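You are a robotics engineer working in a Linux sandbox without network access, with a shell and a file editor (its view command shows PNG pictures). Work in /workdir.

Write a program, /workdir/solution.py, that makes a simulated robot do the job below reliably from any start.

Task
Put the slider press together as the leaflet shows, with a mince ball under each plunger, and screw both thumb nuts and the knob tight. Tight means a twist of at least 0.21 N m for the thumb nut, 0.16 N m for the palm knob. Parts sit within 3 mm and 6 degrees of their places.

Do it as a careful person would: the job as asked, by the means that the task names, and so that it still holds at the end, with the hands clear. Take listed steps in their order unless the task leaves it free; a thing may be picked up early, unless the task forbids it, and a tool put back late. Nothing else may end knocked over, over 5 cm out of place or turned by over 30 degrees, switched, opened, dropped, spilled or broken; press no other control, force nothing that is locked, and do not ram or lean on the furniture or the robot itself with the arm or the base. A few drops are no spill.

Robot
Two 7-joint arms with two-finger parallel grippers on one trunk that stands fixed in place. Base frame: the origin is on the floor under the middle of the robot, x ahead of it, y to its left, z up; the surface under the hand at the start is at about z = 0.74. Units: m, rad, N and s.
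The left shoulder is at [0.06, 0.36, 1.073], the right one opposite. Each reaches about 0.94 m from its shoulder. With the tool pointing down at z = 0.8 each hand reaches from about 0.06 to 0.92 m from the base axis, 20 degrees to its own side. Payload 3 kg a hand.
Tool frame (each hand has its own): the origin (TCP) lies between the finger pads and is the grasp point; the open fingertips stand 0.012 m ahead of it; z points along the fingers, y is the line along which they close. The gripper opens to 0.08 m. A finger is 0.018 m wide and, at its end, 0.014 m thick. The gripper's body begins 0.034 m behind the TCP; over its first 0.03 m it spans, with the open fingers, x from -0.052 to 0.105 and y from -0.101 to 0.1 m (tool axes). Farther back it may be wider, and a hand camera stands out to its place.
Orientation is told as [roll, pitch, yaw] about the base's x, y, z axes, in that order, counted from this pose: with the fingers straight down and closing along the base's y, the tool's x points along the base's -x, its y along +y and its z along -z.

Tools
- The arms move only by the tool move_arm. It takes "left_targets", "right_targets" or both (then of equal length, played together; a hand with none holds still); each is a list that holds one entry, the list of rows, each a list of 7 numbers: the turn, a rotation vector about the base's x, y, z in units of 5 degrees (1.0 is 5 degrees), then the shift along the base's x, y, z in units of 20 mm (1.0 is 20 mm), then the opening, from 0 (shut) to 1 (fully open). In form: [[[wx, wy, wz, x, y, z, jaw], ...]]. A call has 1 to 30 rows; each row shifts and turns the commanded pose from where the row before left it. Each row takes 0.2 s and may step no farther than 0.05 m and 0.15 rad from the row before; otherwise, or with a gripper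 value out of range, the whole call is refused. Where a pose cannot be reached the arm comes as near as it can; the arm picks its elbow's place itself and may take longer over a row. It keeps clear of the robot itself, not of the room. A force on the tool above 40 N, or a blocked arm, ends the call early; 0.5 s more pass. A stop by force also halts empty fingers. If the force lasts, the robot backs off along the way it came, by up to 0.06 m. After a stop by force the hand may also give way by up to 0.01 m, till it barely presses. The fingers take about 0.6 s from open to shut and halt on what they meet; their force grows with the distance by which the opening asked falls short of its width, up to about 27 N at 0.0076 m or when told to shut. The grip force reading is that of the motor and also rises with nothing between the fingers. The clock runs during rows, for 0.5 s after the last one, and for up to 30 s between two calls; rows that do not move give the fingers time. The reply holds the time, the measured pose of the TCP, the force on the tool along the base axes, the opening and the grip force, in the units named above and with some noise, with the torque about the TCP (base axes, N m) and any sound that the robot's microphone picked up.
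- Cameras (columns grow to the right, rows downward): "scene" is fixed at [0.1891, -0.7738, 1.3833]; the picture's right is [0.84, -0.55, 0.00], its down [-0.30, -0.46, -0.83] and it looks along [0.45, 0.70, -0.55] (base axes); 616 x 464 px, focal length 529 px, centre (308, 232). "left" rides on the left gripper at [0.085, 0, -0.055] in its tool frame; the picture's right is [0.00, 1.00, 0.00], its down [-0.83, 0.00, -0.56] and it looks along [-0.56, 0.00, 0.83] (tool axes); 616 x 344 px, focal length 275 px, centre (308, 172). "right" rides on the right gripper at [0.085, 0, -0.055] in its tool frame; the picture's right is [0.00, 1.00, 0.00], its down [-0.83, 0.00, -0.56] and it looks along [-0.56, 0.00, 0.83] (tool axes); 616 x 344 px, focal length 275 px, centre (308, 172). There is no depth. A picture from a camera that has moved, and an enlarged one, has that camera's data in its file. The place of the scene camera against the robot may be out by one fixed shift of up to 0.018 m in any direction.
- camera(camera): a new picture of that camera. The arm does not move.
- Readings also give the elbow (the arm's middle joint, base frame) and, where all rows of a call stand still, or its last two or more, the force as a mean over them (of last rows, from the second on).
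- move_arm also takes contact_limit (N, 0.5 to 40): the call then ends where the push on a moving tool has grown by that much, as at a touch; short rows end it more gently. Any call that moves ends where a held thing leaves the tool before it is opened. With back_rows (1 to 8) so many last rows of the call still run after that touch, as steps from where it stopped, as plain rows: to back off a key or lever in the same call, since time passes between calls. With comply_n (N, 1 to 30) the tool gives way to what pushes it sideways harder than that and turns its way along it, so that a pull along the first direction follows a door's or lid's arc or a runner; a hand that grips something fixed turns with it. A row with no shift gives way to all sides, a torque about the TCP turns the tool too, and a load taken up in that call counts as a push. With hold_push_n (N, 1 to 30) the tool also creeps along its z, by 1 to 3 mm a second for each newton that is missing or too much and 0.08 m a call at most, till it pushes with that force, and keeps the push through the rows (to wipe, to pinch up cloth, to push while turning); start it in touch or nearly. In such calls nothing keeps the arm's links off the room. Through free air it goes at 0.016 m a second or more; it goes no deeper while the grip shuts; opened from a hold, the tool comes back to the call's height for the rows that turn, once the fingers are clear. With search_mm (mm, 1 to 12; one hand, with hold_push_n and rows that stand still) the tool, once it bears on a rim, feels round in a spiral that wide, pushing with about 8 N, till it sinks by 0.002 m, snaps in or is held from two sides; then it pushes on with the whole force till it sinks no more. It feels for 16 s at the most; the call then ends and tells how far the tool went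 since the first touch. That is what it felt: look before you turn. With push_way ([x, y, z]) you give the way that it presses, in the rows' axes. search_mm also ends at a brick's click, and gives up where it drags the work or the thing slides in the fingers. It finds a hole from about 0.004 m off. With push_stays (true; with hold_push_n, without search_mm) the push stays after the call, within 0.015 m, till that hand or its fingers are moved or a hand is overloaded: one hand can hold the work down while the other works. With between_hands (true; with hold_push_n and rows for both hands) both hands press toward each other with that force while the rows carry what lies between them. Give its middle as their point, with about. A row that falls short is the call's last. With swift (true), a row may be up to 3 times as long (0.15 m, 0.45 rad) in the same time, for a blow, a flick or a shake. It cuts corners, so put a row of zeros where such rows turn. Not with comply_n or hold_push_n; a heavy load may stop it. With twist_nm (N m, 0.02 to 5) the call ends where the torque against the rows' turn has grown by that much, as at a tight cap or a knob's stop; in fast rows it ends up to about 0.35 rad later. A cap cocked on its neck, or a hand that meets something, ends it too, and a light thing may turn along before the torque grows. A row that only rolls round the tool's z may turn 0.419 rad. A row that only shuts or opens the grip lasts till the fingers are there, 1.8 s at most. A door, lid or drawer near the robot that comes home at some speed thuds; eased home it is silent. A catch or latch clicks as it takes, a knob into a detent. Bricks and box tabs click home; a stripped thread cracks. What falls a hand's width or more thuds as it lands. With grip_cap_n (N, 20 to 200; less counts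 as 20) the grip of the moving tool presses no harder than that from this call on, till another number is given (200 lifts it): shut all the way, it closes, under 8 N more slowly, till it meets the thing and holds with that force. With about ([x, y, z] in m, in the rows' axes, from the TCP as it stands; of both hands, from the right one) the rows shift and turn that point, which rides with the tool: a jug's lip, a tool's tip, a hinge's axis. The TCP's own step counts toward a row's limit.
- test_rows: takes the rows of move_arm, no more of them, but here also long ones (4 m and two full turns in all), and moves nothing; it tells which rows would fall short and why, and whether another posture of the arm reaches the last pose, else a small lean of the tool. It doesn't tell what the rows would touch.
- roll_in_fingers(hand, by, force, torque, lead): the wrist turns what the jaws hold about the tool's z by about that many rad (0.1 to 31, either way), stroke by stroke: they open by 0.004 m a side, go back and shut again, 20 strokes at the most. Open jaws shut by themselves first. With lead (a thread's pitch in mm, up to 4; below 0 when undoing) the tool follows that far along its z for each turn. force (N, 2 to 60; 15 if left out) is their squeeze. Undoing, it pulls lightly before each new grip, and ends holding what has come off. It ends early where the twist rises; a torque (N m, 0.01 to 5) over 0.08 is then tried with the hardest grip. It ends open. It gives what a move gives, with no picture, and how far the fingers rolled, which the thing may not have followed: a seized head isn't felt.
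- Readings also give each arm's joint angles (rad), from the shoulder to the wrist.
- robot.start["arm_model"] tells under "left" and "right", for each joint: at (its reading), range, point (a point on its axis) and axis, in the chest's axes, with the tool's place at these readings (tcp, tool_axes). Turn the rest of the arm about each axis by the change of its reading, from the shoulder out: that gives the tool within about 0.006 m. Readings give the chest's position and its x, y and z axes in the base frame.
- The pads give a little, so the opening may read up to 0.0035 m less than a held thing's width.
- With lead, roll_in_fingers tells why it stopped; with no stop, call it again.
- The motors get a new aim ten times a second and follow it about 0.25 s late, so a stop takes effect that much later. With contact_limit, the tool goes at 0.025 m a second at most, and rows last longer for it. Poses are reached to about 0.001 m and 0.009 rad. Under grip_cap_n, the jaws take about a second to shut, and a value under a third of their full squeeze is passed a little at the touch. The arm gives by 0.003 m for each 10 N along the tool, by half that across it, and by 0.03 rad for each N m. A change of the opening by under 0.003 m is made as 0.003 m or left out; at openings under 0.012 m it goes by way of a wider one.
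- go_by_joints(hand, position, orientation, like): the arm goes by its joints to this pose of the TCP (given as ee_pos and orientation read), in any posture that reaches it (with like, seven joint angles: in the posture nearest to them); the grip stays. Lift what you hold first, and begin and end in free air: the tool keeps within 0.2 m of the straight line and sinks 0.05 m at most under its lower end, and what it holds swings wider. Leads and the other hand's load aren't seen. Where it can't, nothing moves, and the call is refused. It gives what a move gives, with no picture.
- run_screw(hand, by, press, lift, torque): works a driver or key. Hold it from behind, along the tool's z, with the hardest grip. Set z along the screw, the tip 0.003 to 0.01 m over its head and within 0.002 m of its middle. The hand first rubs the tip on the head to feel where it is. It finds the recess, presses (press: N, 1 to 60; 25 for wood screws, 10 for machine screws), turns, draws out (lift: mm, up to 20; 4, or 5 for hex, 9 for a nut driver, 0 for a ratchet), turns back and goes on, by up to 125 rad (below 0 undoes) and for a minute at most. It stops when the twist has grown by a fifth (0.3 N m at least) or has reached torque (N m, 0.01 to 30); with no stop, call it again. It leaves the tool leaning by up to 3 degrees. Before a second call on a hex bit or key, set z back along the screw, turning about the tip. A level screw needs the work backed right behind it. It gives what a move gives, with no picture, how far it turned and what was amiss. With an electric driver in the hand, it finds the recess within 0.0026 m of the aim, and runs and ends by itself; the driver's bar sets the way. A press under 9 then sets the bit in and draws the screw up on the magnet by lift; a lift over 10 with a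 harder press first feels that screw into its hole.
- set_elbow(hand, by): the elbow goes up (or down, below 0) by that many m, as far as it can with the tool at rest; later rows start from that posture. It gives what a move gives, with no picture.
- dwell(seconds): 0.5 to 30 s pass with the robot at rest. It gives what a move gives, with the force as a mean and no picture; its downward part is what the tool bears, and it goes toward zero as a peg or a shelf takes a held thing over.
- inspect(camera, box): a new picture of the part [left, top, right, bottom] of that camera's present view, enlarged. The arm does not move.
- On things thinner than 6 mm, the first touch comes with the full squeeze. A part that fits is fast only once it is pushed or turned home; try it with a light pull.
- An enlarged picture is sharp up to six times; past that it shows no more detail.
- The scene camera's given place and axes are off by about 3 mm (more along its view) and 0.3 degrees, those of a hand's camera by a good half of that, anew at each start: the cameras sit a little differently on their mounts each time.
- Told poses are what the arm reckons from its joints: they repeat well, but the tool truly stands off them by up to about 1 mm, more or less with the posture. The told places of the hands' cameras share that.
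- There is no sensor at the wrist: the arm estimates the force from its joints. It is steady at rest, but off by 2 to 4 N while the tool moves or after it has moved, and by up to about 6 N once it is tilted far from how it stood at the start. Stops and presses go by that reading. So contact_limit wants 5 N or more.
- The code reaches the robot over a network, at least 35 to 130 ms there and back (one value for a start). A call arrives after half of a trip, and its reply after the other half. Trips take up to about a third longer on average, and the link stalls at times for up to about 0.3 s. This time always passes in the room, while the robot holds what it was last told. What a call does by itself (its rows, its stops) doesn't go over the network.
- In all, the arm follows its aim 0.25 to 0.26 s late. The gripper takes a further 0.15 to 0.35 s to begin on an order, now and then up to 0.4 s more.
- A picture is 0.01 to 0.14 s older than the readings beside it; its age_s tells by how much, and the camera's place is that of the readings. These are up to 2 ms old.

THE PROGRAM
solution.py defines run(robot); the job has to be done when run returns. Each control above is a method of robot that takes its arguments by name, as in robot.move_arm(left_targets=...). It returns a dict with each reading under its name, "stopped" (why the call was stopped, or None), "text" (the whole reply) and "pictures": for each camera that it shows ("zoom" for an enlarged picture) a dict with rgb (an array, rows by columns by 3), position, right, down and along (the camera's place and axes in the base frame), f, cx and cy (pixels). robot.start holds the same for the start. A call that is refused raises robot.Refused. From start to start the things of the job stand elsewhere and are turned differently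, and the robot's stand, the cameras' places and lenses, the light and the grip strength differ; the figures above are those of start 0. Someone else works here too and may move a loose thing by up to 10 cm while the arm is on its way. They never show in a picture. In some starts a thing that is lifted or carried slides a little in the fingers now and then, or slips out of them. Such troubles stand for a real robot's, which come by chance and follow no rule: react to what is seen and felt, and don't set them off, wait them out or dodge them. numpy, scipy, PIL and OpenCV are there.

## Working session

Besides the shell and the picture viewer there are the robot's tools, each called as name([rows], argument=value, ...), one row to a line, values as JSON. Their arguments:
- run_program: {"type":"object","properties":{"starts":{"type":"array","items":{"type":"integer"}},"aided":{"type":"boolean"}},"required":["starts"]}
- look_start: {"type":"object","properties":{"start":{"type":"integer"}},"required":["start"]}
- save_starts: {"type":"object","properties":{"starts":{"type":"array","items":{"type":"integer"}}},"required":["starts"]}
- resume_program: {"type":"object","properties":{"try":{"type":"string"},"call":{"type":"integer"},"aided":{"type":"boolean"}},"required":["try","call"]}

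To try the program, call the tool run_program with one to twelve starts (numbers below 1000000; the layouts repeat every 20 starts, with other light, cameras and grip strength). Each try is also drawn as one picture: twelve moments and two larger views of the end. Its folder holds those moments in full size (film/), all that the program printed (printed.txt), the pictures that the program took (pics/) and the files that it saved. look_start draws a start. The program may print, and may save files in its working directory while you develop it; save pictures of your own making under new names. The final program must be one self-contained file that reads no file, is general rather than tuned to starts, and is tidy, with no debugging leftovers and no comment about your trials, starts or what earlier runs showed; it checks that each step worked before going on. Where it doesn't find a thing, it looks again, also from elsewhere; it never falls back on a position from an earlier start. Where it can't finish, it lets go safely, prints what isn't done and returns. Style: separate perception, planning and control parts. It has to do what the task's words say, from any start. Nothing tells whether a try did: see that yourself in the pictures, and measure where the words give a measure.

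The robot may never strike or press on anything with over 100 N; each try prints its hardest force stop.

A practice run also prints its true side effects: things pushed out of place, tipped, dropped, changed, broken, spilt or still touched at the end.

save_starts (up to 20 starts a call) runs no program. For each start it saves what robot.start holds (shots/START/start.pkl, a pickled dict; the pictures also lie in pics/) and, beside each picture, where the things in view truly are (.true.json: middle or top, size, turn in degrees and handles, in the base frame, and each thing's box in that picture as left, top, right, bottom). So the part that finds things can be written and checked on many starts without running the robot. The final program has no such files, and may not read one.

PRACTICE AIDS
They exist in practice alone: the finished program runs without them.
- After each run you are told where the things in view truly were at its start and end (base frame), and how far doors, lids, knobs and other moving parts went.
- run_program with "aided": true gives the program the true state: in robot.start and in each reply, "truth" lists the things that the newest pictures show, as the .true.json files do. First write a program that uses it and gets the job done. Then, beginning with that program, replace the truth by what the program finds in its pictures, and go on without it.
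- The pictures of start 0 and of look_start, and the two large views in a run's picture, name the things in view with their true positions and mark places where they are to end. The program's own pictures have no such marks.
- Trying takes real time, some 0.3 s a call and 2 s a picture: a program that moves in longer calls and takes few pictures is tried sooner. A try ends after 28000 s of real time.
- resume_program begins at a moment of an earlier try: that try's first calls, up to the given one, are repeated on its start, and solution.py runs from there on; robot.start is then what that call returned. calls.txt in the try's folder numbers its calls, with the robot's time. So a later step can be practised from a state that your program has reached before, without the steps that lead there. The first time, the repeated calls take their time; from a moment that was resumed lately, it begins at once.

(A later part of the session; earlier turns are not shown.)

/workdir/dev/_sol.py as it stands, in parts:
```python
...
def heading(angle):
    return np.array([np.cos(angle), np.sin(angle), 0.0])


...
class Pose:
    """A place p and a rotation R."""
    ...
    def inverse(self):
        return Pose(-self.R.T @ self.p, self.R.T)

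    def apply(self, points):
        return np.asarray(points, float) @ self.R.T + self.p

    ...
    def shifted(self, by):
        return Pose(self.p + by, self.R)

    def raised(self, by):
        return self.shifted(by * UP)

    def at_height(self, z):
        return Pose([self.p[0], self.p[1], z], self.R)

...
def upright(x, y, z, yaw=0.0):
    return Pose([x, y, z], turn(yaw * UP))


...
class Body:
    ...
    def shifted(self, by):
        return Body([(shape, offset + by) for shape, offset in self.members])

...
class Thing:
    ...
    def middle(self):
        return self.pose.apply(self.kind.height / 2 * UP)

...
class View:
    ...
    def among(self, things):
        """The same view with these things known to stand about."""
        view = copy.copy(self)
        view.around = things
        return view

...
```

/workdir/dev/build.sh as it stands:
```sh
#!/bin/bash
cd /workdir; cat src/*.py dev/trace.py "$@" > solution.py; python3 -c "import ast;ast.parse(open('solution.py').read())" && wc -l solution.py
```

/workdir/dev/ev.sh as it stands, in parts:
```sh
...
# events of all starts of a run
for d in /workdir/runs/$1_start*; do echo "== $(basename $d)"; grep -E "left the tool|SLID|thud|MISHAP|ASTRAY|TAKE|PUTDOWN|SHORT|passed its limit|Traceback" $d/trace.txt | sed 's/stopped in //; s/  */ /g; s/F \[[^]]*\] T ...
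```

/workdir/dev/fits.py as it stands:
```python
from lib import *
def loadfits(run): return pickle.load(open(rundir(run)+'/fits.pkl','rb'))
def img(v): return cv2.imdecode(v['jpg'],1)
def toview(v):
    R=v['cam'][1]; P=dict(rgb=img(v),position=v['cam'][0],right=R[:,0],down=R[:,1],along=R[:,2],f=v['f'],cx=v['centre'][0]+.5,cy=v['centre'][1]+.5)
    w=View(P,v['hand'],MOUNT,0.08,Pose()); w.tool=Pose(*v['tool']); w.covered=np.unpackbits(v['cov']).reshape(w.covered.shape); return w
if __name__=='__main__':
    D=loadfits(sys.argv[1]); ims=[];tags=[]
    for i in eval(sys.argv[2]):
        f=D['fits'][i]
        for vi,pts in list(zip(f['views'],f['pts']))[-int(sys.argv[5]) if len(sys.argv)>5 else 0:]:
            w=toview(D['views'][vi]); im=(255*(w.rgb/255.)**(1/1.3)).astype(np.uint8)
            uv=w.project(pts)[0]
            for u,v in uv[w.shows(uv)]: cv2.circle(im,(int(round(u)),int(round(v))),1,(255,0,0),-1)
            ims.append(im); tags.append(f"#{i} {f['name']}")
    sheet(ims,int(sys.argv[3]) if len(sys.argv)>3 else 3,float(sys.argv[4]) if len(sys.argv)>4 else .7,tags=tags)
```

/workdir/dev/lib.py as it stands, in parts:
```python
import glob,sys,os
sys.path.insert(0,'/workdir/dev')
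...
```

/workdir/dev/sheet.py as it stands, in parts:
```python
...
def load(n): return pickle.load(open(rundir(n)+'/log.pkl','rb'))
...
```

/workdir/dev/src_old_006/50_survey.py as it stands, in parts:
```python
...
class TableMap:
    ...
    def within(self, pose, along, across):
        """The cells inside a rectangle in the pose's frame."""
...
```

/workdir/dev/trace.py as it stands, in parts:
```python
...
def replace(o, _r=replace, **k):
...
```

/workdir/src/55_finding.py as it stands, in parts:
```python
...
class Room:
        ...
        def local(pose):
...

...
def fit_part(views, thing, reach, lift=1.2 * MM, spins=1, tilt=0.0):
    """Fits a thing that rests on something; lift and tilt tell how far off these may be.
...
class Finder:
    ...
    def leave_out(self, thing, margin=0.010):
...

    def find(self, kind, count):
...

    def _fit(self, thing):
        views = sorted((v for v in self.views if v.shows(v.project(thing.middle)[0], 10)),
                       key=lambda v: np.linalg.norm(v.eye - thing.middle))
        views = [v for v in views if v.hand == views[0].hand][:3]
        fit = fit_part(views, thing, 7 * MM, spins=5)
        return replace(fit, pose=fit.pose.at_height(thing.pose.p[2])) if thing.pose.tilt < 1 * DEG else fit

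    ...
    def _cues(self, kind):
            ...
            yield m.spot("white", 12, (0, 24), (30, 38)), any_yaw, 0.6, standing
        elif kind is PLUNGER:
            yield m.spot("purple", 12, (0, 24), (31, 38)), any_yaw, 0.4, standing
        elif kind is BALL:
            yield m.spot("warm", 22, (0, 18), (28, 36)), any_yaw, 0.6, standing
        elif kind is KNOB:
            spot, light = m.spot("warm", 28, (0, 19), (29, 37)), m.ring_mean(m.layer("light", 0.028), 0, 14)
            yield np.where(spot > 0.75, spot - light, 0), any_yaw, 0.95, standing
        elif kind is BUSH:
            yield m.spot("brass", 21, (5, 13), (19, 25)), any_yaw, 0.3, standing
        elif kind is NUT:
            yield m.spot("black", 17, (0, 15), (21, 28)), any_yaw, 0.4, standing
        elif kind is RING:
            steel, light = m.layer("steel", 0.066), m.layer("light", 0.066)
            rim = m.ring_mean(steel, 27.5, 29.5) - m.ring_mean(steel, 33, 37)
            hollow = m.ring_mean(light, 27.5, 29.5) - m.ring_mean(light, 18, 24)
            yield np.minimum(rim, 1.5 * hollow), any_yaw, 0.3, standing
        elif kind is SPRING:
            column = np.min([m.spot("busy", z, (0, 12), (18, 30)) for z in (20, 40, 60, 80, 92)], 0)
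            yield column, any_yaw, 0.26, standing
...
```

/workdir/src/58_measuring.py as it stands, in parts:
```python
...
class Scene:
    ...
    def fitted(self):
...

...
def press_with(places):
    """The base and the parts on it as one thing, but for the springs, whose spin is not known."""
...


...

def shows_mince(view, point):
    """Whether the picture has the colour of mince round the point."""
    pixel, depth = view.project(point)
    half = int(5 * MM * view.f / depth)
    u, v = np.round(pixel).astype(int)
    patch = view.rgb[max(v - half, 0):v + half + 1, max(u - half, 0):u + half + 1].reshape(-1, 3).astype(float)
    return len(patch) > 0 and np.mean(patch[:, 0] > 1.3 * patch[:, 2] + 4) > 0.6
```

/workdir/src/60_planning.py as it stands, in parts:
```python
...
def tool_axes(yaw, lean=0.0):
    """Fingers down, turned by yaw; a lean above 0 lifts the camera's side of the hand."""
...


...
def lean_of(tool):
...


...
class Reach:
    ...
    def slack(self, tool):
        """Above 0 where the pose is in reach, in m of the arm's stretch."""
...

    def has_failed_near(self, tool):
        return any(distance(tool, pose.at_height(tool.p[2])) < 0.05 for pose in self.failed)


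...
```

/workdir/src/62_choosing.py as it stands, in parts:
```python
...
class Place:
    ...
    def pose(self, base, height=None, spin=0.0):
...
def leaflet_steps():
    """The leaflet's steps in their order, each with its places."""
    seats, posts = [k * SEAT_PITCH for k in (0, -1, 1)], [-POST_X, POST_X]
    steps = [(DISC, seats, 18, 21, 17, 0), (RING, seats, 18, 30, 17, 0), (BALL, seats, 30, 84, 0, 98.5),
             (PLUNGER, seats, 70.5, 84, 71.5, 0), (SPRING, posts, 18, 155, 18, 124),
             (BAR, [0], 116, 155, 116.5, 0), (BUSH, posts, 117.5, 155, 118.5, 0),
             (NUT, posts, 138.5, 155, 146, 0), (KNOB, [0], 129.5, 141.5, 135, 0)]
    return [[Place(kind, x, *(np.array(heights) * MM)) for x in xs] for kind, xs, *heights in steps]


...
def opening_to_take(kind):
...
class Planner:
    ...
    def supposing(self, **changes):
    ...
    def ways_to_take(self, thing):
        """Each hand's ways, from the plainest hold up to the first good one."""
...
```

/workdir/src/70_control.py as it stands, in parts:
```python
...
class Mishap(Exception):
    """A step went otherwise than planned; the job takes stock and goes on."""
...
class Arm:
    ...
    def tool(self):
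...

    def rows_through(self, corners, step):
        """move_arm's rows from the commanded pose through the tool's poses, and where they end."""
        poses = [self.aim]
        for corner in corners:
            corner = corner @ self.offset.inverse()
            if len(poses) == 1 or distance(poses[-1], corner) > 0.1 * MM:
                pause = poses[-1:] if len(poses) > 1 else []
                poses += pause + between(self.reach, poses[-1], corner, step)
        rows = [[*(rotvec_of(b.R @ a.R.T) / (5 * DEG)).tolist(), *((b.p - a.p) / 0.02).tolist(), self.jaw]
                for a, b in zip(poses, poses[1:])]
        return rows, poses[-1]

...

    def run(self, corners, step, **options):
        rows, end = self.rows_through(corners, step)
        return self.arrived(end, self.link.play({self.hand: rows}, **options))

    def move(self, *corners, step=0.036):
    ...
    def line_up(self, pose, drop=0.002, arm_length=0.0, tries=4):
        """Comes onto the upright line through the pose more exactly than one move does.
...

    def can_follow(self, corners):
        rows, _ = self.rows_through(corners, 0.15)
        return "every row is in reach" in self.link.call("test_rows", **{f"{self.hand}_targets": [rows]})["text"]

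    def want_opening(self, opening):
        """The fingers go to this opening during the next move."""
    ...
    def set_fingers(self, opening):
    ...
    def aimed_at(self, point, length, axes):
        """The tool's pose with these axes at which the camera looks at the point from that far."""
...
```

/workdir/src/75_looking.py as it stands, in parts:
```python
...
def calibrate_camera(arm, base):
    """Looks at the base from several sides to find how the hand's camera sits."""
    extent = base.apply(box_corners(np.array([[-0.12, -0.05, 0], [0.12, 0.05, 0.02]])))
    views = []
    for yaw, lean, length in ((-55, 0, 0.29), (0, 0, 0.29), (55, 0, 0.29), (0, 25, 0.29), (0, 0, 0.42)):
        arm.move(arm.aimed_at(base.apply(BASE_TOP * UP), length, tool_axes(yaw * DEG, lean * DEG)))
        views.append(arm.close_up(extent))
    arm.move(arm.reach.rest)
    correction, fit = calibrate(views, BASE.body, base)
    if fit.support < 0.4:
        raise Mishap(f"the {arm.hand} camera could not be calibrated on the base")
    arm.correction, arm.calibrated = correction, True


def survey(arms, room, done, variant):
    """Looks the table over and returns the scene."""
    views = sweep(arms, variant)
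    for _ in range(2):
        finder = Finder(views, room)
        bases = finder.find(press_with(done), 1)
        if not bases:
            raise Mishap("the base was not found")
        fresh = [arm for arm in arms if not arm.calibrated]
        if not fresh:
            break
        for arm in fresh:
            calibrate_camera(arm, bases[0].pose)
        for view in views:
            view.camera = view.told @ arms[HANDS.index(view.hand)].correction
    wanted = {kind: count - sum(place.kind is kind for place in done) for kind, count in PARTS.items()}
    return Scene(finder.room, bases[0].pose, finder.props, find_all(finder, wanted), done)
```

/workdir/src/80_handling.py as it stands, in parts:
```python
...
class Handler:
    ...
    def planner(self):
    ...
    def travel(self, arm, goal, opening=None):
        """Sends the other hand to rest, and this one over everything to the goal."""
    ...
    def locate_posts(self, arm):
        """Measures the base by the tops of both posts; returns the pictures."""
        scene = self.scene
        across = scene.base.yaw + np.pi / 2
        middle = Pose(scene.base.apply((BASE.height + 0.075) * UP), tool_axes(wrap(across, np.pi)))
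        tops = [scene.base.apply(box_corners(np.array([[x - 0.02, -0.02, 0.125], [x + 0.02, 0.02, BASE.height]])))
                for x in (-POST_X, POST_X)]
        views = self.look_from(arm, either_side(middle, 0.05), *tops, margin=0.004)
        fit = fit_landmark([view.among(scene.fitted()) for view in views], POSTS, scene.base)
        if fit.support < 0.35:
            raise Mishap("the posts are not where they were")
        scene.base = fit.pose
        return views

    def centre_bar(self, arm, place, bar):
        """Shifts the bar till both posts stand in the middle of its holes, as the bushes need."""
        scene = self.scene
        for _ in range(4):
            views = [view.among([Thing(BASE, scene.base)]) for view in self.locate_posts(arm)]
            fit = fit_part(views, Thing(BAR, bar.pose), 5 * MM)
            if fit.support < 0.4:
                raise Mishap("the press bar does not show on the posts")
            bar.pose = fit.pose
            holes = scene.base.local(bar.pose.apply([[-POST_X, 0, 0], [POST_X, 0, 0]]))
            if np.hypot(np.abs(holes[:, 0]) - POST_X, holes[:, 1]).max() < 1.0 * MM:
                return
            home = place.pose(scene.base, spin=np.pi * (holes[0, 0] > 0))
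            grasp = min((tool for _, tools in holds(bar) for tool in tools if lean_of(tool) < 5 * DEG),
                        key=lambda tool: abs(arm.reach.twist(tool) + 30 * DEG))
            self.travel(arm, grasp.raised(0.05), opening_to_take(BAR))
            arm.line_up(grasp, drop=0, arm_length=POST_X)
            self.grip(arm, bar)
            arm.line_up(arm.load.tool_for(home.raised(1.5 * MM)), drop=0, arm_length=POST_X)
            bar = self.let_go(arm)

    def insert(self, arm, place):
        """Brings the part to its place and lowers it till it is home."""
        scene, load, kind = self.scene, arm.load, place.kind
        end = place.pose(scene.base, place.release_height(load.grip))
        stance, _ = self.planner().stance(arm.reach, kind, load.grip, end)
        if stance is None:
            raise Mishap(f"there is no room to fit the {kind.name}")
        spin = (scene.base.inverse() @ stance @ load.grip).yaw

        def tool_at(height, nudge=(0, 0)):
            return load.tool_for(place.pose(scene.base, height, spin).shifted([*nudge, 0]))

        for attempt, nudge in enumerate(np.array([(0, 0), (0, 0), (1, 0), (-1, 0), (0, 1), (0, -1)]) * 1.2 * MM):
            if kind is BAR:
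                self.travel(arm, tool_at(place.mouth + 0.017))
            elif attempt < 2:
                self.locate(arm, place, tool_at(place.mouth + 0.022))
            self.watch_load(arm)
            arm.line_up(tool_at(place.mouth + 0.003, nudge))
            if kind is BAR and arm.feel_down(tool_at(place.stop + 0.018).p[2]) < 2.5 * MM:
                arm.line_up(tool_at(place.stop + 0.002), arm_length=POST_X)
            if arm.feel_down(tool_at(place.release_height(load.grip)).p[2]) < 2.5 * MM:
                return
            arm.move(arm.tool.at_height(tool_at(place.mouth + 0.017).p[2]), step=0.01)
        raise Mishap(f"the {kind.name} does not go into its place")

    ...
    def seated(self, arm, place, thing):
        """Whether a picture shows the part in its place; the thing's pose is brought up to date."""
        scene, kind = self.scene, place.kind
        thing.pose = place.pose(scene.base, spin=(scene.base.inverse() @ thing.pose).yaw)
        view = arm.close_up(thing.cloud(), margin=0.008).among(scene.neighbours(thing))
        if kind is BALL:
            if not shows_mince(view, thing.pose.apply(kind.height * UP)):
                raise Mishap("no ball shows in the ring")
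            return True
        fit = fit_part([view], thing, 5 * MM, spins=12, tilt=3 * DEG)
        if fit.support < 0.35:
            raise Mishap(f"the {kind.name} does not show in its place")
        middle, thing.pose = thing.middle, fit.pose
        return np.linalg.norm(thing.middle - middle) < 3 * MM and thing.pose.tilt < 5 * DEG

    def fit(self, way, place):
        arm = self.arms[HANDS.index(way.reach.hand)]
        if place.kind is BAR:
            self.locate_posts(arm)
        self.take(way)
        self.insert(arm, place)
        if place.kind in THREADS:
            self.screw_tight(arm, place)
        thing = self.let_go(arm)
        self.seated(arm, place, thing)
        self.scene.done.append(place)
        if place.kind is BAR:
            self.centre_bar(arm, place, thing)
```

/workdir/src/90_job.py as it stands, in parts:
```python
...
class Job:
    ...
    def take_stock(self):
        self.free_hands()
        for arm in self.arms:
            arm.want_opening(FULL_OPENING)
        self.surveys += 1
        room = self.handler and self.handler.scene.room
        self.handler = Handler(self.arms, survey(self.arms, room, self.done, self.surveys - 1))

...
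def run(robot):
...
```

```bash
cd /workdir && python3 - <<'EOF'
import json,glob
for s in range(0,20,3):
    for f in glob.glob(f'shots/{s}/pics/*scene.true.json'):
        d=json.load(open(f)); print(s,{t['name'].split()[-1]:t['size'] for t in d['things']})
EOF
python3 - <<'EOF'
def sub(fn, a, b, cnt=1):
    s=open('/workdir/'+fn).read(); assert a in s, (fn,a); open('/workdir/'+fn,'w').write(s.replace(a,b,cnt))
s=open('/workdir/src/80_handling.py').read()
a=s.index('    def centre_bar('); b=s.index('    def insert(')
s=s[:a]+'''    def settle_bushes(self, places):
        """Moves the bar round a little till both bushes have dropped into its holes.

        A bush that is pushed while it stands on a hole's edge tilts and wedges.
        """
        scene, bar = self.scene, next(thing for thing in self.scene.fitted() if thing.kind is BAR)
        way = max(self.planner().supposing(done=[p for p in scene.done if p.kind is not BAR]).ways_to_take(bar),
                  key=lambda way: way.merit - lean_of(way.grasp), default=None)
        if way is None:
            raise Mishap("no hand reaches the press bar")
        arm, grip = self.arms[HANDS.index(way.reach.hand)], way.grip
        for radius in np.array([1.2, 1.6, 2.0, 2.4, 0]) * MM:
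            views = self.locate_posts(arm)
            if all(bush_is_home(views, place, scene.base) for place in places):
                return
            bar.pose = fit_part([view.among([Thing(BASE, scene.base)]) for view in views], bar, 5 * MM).pose
            if radius:
                grasp = bar.pose @ grip.inverse()
                self.travel(arm, grasp.raised(0.05), opening_to_take(BAR))
                arm.line_up(grasp, drop=0, arm_length=POST_X)
                arm.set_fingers(0.0)
                home = (scene.base.at_height(bar.pose.p[2] + 0.5 * MM) @ grip.inverse())
                arm.stir(home, radius)
                arm.set_fingers(opening_to_take(BAR))
                arm.move(arm.tool.raised(0.05), step=0.015)
        raise Mishap("a guide bush does not drop into the bar")

'''+s[b:]
s=s.replace('''        if place.kind is BAR:
            self.centre_bar(arm, place, thing)
''','''        if place.kind is BUSH and len(bushes := [p for p in self.scene.done if p.kind is BUSH]) == 2:
            self.settle_bushes(bushes)
''')
open('/workdir/src/80_handling.py','w').write(s)
sub('src/70_control.py','''    def can_follow(''','''    def stir(self, middle, radius):
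        """Goes once round the pose at this distance, slowly, and ends on it."""
        angles = np.arange(0, 2.3 * np.pi, 0.5)
        ring = [middle.shifted(radius * heading(angle)) for angle in angles]
        self.run([middle, *ring, middle], 0.001, pauses=False)

    def can_follow(''')
sub('src/70_control.py','def rows_through(self, corners, step):','def rows_through(self, corners, step, pauses=True):')
sub('src/70_control.py','pause = poses[-1:] if len(poses) > 1 else []','pause = poses[-1:] if pauses and len(poses) > 1 else []')
sub('src/70_control.py','''    def run(self, corners, step, **options):
        rows, end = self.rows_through(corners, step)''','''    def run(self, corners, step, pauses=True, **options):
        rows, end = self.rows_through(corners, step, pauses)''')
sub('src/58_measuring.py','''def shows_mince(''','''def bush_is_home(views, place, base):
    """Whether the bush lies in the bar's hole, rather than standing on its edge."""
    fits = [fit_part(views, Thing(BUSH, place.pose(base, place.foot + rise)), 3 * MM, lift=3 * MM)
            for rise in np.array([0, 4, 8, 12]) * MM]
    fit = max(fits, key=lambda fit: fit.support)
    return fit.support > 0.35 and base.local(fit.pose.p)[2] < place.foot + 2 * MM


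def shows_mince(''')
sub('src/62_choosing.py','(BUSH, posts, 117.5, 155, 118.5, 0)','(BUSH, posts, 117.5, 155, 132, 0)')
sub('src/80_handling.py','''        thing.pose = place.pose(scene.base, spin=(scene.base.inverse() @ thing.pose).yaw)
''','''        if kind is BUSH:
            return True
        thing.pose = place.pose(scene.base, spin=(scene.base.inverse() @ thing.pose).yaw)
''')
sub('src/80_handling.py','''[x + 0.02, 0.02, BASE.height]''','''[x + 0.02, 0.02, BASE.height]''')
# reach for calibration
sub('src/60_planning.py','''    def has_failed_near(''','''    def within(self, tool):
        """The pose, drawn towards the arm's rest as far as it must be to lie well in reach."""
        way = self.rest.at_height(tool.p[2]).p - tool.p
        return next((tool.shifted(share * way) for share in np.arange(0, 1, 0.04)
                     if self.slack(tool.shifted(share * way)) > 0.01), tool)

    def has_failed_near(''')
sub('src/75_looking.py','''        arm.move(arm.aimed_at(base.apply(BASE_TOP * UP), length, tool_axes(yaw * DEG, lean * DEG)))''',
'''        arm.move(arm.reach.within(arm.aimed_at(base.apply(BASE_TOP * UP), length, tool_axes(yaw * DEG, lean * DEG))))''')
sub('src/75_looking.py','def survey(arms, room, done, variant):','def survey(arms, room, done, variant, known_base=None):')
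sub('src/75_looking.py','''        bases = finder.find(press_with(done), 1)
''','''        press = press_with(done)
        bases = known_base and finder.confirm(Thing(press, known_base)) or finder.find(press, 1)
''')
sub('src/55_finding.py','''    def _fit(self, thing):''','''    def confirm(self, thing):
        """The thing in a list if it still stands where it did, else an empty list."""
        fit = self._fit(thing)
        if fit.support < 0.35:
            return []
        self.leave_out(Thing(thing.kind, fit.pose))
        return [Thing(thing.kind, fit.pose)]

    def _fit(self, thing):''')
sub('src/90_job.py','''survey(self.arms, room, self.done, self.surveys - 1))''','''survey(self.arms, room, self.done, self.surveys - 1, room and self.handler.scene.base))''')
EOF
cat > dev/resume.py <<'EOF'

# ---- dev: resume harness; DONE = number of places filled, BASE0 = (x, y, yaw deg) ----
_job_init = Job.__init__
def _resume_init(self, robot):
    st = robot.dwell(seconds=0.5); pics = {h: robot.camera(camera=h)['pictures'][h] for h in HANDS}
    class R:
        start = {**st, 'pictures': pics, 'arm_model': pickle.load(open('/workdir/shots/0/start.pkl', 'rb'))['arm_model'] if False else ARM_MODEL}
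        Refused = robot.Refused
        def __getattr__(s, n): return getattr(robot, n)
    _job_init(self, R())
    self.done += [p for s in self.steps for p in s][:DONE]
    for arm in self.arms:
        arm.want_opening(arm.gap); arm.move(arm.tool.at_height(max(arm.tool.p[2], 0.98)))
    global survey
    _s0 = survey
    def survey(arms, room, done, variant, known_base=None): return _s0(arms, room, done, variant, known_base or upright(*BASE0[:2], TABLE_Z, BASE0[2] * DEG))
Job.__init__ = _resume_init
EOF
python3 -c "
import pickle;print('ARM_MODEL =',pickle.load(open('/workdir/shots/0/start.pkl','rb'))['arm_model'])" >> dev/resume.py
echo "DONE, BASE0 = 15, (0.5825, -0.089, -89.7)" > dev/r.py; dev/build.sh dev/resume.py dev/r.py
```

```text
0 {'base': [0.32, 0.1, 0.155], 'disc': [0.053, 0.053, 0.012], 'ring': [0.06, 0.06, 0.066], 'ball': [0.041, 0.041, 0.041], 'plunger': [0.052, 0.052, 0.041], 'bar': [0.31, 0.036, 0.026], 'spring': [0.025, 0.025, 0.098], 'bush': [0.028, 0.028, 0.021]}
3 {'base': [0.32, 0.1, 0.155], 'disc': [0.053, 0.053, 0.012], 'ring': [0.06, 0.06, 0.066], 'ball': [0.041, 0.041, 0.041], 'plunger': [0.052, 0.052, 0.041], 'bar': [0.31, 0.036, 0.026], 'spring': [0.025, 0.025, 0.098], 'bush': [0.028, 0.028, 0.021]}
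6 {'base': [0.32, 0.1, 0.155], 'disc': [0.053, 0.053, 0.012], 'ring': [0.06, 0.06, 0.066], 'ball': [0.041, 0.041, 0.041], 'plunger': [0.052, 0.052, 0.041], 'bar': [0.31, 0.036, 0.026], 'spring': [0.025, 0.025, 0.098], 'bush': [0.028, 0.028, 0.021]}
9 {'base': [0.32, 0.1, 0.155], 'disc': [0.053, 0.053, 0.012], 'ring': [0.06, 0.06, 0.066], 'ball': [0.041, 0.041, 0.041], 'plunger': [0.052, 0.052, 0.041], 'bar': [0.31, 0.036, 0.026], 'spring': [0.025, 0.025, 0.098], 'bush': [0.028, 0.028, 0.021]}
12 {'base': [0.32, 0.1, 0.155], 'disc': [0.053, 0.053, 0.012], 'ring': [0.06, 0.06, 0.066], 'ball': [0.041, 0.041, 0.041], 'plunger': [0.052, 0.052, 0.041], 'bar': [0.31, 0.036, 0.026], 'spring': [0.025, 0.025, 0.098], 'bush': [0.028, 0.028, 0.021]}
15 {'base': [0.32, 0.1, 0.155], 'disc': [0.053, 0.053, 0.012], 'ring': [0.06, 0.06, 0.066], 'ball': [0.041, 0.041, 0.041], 'plunger': [0.052, 0.052, 0.041], 'bar': [0.31, 0.036, 0.026], 'spring': [0.025, 0.025, 0.098], 'bush': [0.028, 0.028, 0.021]}
18 {'base': [0.32, 0.1, 0.155], 'disc': [0.053, 0.053, 0.012], 'ring': [0.06, 0.06, 0.066], 'ball': [0.041, 0.041, 0.041], 'plunger': [0.052, 0.052, 0.041], 'bar': [0.31, 0.036, 0.026], 'spring': [0.025, 0.025, 0.098], 'bush': [0.028, 0.028, 0.021]}
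2144 solution.py
```

resume_program(try="012_start0", call=436, aided=true)

```text
start 0: the program ran to its end; ended at 757 s after 170 calls; force stops 0; side effects: none; picture: runs/015_start0/film.png
truly, at the start (base frame, m): press base middle [0.583, -0.089, 0.817], turned -89.0 degrees; lifter disc middle [0.37, -0.113, 0.746], turned -137.0 degrees; mould ring middle [0.701, -0.091, 0.773], turned 113.0 degrees; mince ball middle [0.393, -0.319, 0.76], turned -161.0 degrees; plunger middle [0.638, 0.255, 0.761], turned -70.0 degrees; lifter disc middle [0.408, 0.423, 0.746], turned 173.0 degrees; mould ring middle [0.614, 0.141, 0.773], turned -178.0 degrees; mince ball middle [0.571, -0.452, 0.766], turned -55.0 degrees; plunger middle [0.687, 0.111, 0.761], turned 86.0 degrees; lifter disc middle [0.423, 0.311, 0.746], turned 36.0 degrees; mould ring middle [0.754, 0.254, 0.773], turned -163.0 degrees; mince ball middle [0.708, -0.216, 0.76], turned 104.0 degrees; plunger middle [0.665, 0.379, 0.761], turned -107.0 degrees; press bar middle [0.452, -0.042, 0.753], turned -86.0 degrees; press spring middle [0.759, -0.438, 0.789], turned -14.0 degrees; guide bush middle [0.47, -0.262, 0.75], turned -72.0 degrees
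truly, at the end (base frame, m): press base middle [0.583, -0.089, 0.817], turned -89.0 degrees; mould ring middle [0.584, -0.168, 0.791], turned 151.0 degrees; plunger middle [0.583, -0.09, 0.831], turned -107.0 degrees; mould ring middle [0.582, -0.008, 0.791], turned 175.0 degrees; plunger middle [0.584, -0.168, 0.831], turned 95.0 degrees; mould ring middle [0.583, -0.089, 0.791], turned 168.0 degrees; plunger middle [0.582, -0.009, 0.831], turned -166.0 degrees; press bar middle [0.583, -0.088, 0.869], turned -89.0 degrees; press spring middle [0.582, 0.048, 0.807], turned 31.0 degrees; guide bush middle [0.47, -0.262, 0.75], turned -72.0 degrees; press spring middle [0.585, -0.223, 0.807], turned -178.0 degrees; guide bush middle [0.431, 0.215, 0.75], turned -32.0 degrees; thumb nut middle [0.378, 0.028, 0.748], turned 57.0 degrees; thumb nut middle [0.371, 0.095, 0.748], turned 147.0 degrees; palm knob middle [0.415, -0.236, 0.761], turned 67.0 degrees; mince plate middle [0.503, -0.443, 0.747], turned 91.0 degrees
Looking again: the left camera could not be calibrated on the base.
Looking again: the left camera could not be calibrated on the base.
Looking again: the left camera could not be calibrated on the base.
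Looking again: the left camera could not be calibrated on the base.
Looking again: the left camera could not be calibrated on the base.
Not fitted: 2 x guide bush, 2 x thumb nut, 1 x palm knob
```

```bash
cd /workdir && cat > dev/mkr.py <<'EOF'
# python3 dev/mkr.py RUN:START DONE  -> dev/r.py for the resume harness
from fits import *
D=loadfits(sys.argv[1]); out={}
for v in D['views']+[v for s in D['surveys'] for v in s['views']]:
    out.setdefault(v['hand'],(Pose(*v['tool']),Pose(*v['cam'])))
b=D['surveys'][0]['base']
open('/workdir/dev/r.py','w').write(f"DONE, BASE0 = {sys.argv[2]}, ({b[0][0]}, {b[0][1]}, {Pose(*b).yaw/DEG})\nCAMS = "+repr({h:((t.inverse()@c).p.tolist(),(t.inverse()@c).R.tolist()) for h,(t,c) in out.items()})+"\n")
EOF
python3 - <<'EOF'
s=open('/workdir/dev/resume.py').read()
s=s.replace("        arm.want_opening(arm.gap);","        arm.correction, arm.calibrated = arm.mount.inverse() @ Pose(*CAMS[arm.hand]), True\n        arm.want_opening(arm.gap);")
open('/workdir/dev/resume.py','w').write(s)
EOF
python3 dev/mkr.py 12:0 15; cat dev/r.py | cut -c1-300; dev/build.sh dev/resume.py dev/r.py
```

```text
DONE, BASE0 = 15, (0.5822965576005233, -0.08906003197377885, -89.57573023791748)
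CAMS = {'left': ([0.0840208935655567, 0.000365487089250216, -0.05390245957984896], [[-0.0030327546847606413, -0.8282637584638677, -0.5603302140830262], [0.9999912825877024, -0.0009037353215730507, -0.004076519479898368], [0.002870043139660254, -0.5603376925370774, 0.8282592789547245]]), 'right': ([0
2146 solution.py
```

resume_program(try="012_start0", call=436, aided=true)

```text
start 0: the program ran to its end; ended at 1589 s after 476 calls; force stops 0; side effects: none; picture: runs/016_start0/film.png
truly, at the start (base frame, m): press base middle [0.583, -0.089, 0.817], turned -89.0 degrees; lifter disc middle [0.37, -0.113, 0.746], turned -137.0 degrees; mould ring middle [0.701, -0.091, 0.773], turned 113.0 degrees; mince ball middle [0.393, -0.319, 0.76], turned -161.0 degrees; plunger middle [0.638, 0.255, 0.761], turned -70.0 degrees; lifter disc middle [0.408, 0.423, 0.746], turned 173.0 degrees; mould ring middle [0.614, 0.141, 0.773], turned -178.0 degrees; mince ball middle [0.571, -0.452, 0.766], turned -55.0 degrees; plunger middle [0.687, 0.111, 0.761], turned 86.0 degrees; lifter disc middle [0.423, 0.311, 0.746], turned 36.0 degrees; mould ring middle [0.754, 0.254, 0.773], turned -163.0 degrees; mince ball middle [0.708, -0.216, 0.76], turned 104.0 degrees; plunger middle [0.665, 0.379, 0.761], turned -107.0 degrees; press bar middle [0.452, -0.042, 0.753], turned -86.0 degrees; press spring middle [0.759, -0.438, 0.789], turned -14.0 degrees; guide bush middle [0.47, -0.262, 0.75], turned -72.0 degrees
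truly, at the end (base frame, m): press base middle [0.582, -0.088, 0.817], turned -89.0 degrees; mould ring middle [0.584, -0.168, 0.791], turned 151.0 degrees; plunger middle [0.583, -0.09, 0.831], turned -107.0 degrees; mould ring middle [0.581, -0.008, 0.791], turned 175.0 degrees; plunger middle [0.584, -0.168, 0.831], turned 95.0 degrees; mould ring middle [0.583, -0.089, 0.791], turned 168.0 degrees; plunger middle [0.582, -0.009, 0.831], turned -166.0 degrees; press bar middle [0.583, -0.088, 0.869], turned -89.0 degrees; press spring middle [0.58, 0.048, 0.807], turned 31.0 degrees; guide bush middle [0.585, -0.223, 0.868], turned -71.0 degrees; press spring middle [0.585, -0.223, 0.807], turned -177.0 degrees; guide bush middle [0.58, 0.046, 0.868], turned -61.0 degrees; thumb nut middle [0.584, -0.223, 0.887], turned 4.0 degrees; thumb nut middle [0.58, 0.047, 0.887], turned 85.0 degrees; palm knob middle [0.583, -0.088, 0.892], turned 82.0 degrees; mince plate middle [0.503, -0.443, 0.747], turned 91.0 degrees
Looking again: a guide bush does not drop into the bar.
Looking again: the thumb nut does not go into its place.
Looking again: the thumb nut does not go into its place.
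The press is put together.
```

```bash
cd /workdir; ls; wc -l src/*.py
```

```text
dev
pics
runs
shots
solution.py
src
start0
v
  106 src/10_head.py
  212 src/20_shapes.py
   92 src/30_parts.py
  234 src/40_edges.py
  128 src/50_survey.py
  160 src/55_finding.py
  123 src/58_measuring.py
  193 src/60_planning.py
  218 src/62_choosing.py
  186 src/70_control.py
   51 src/75_looking.py
  258 src/80_handling.py
   78 src/90_job.py
 2039 total
```

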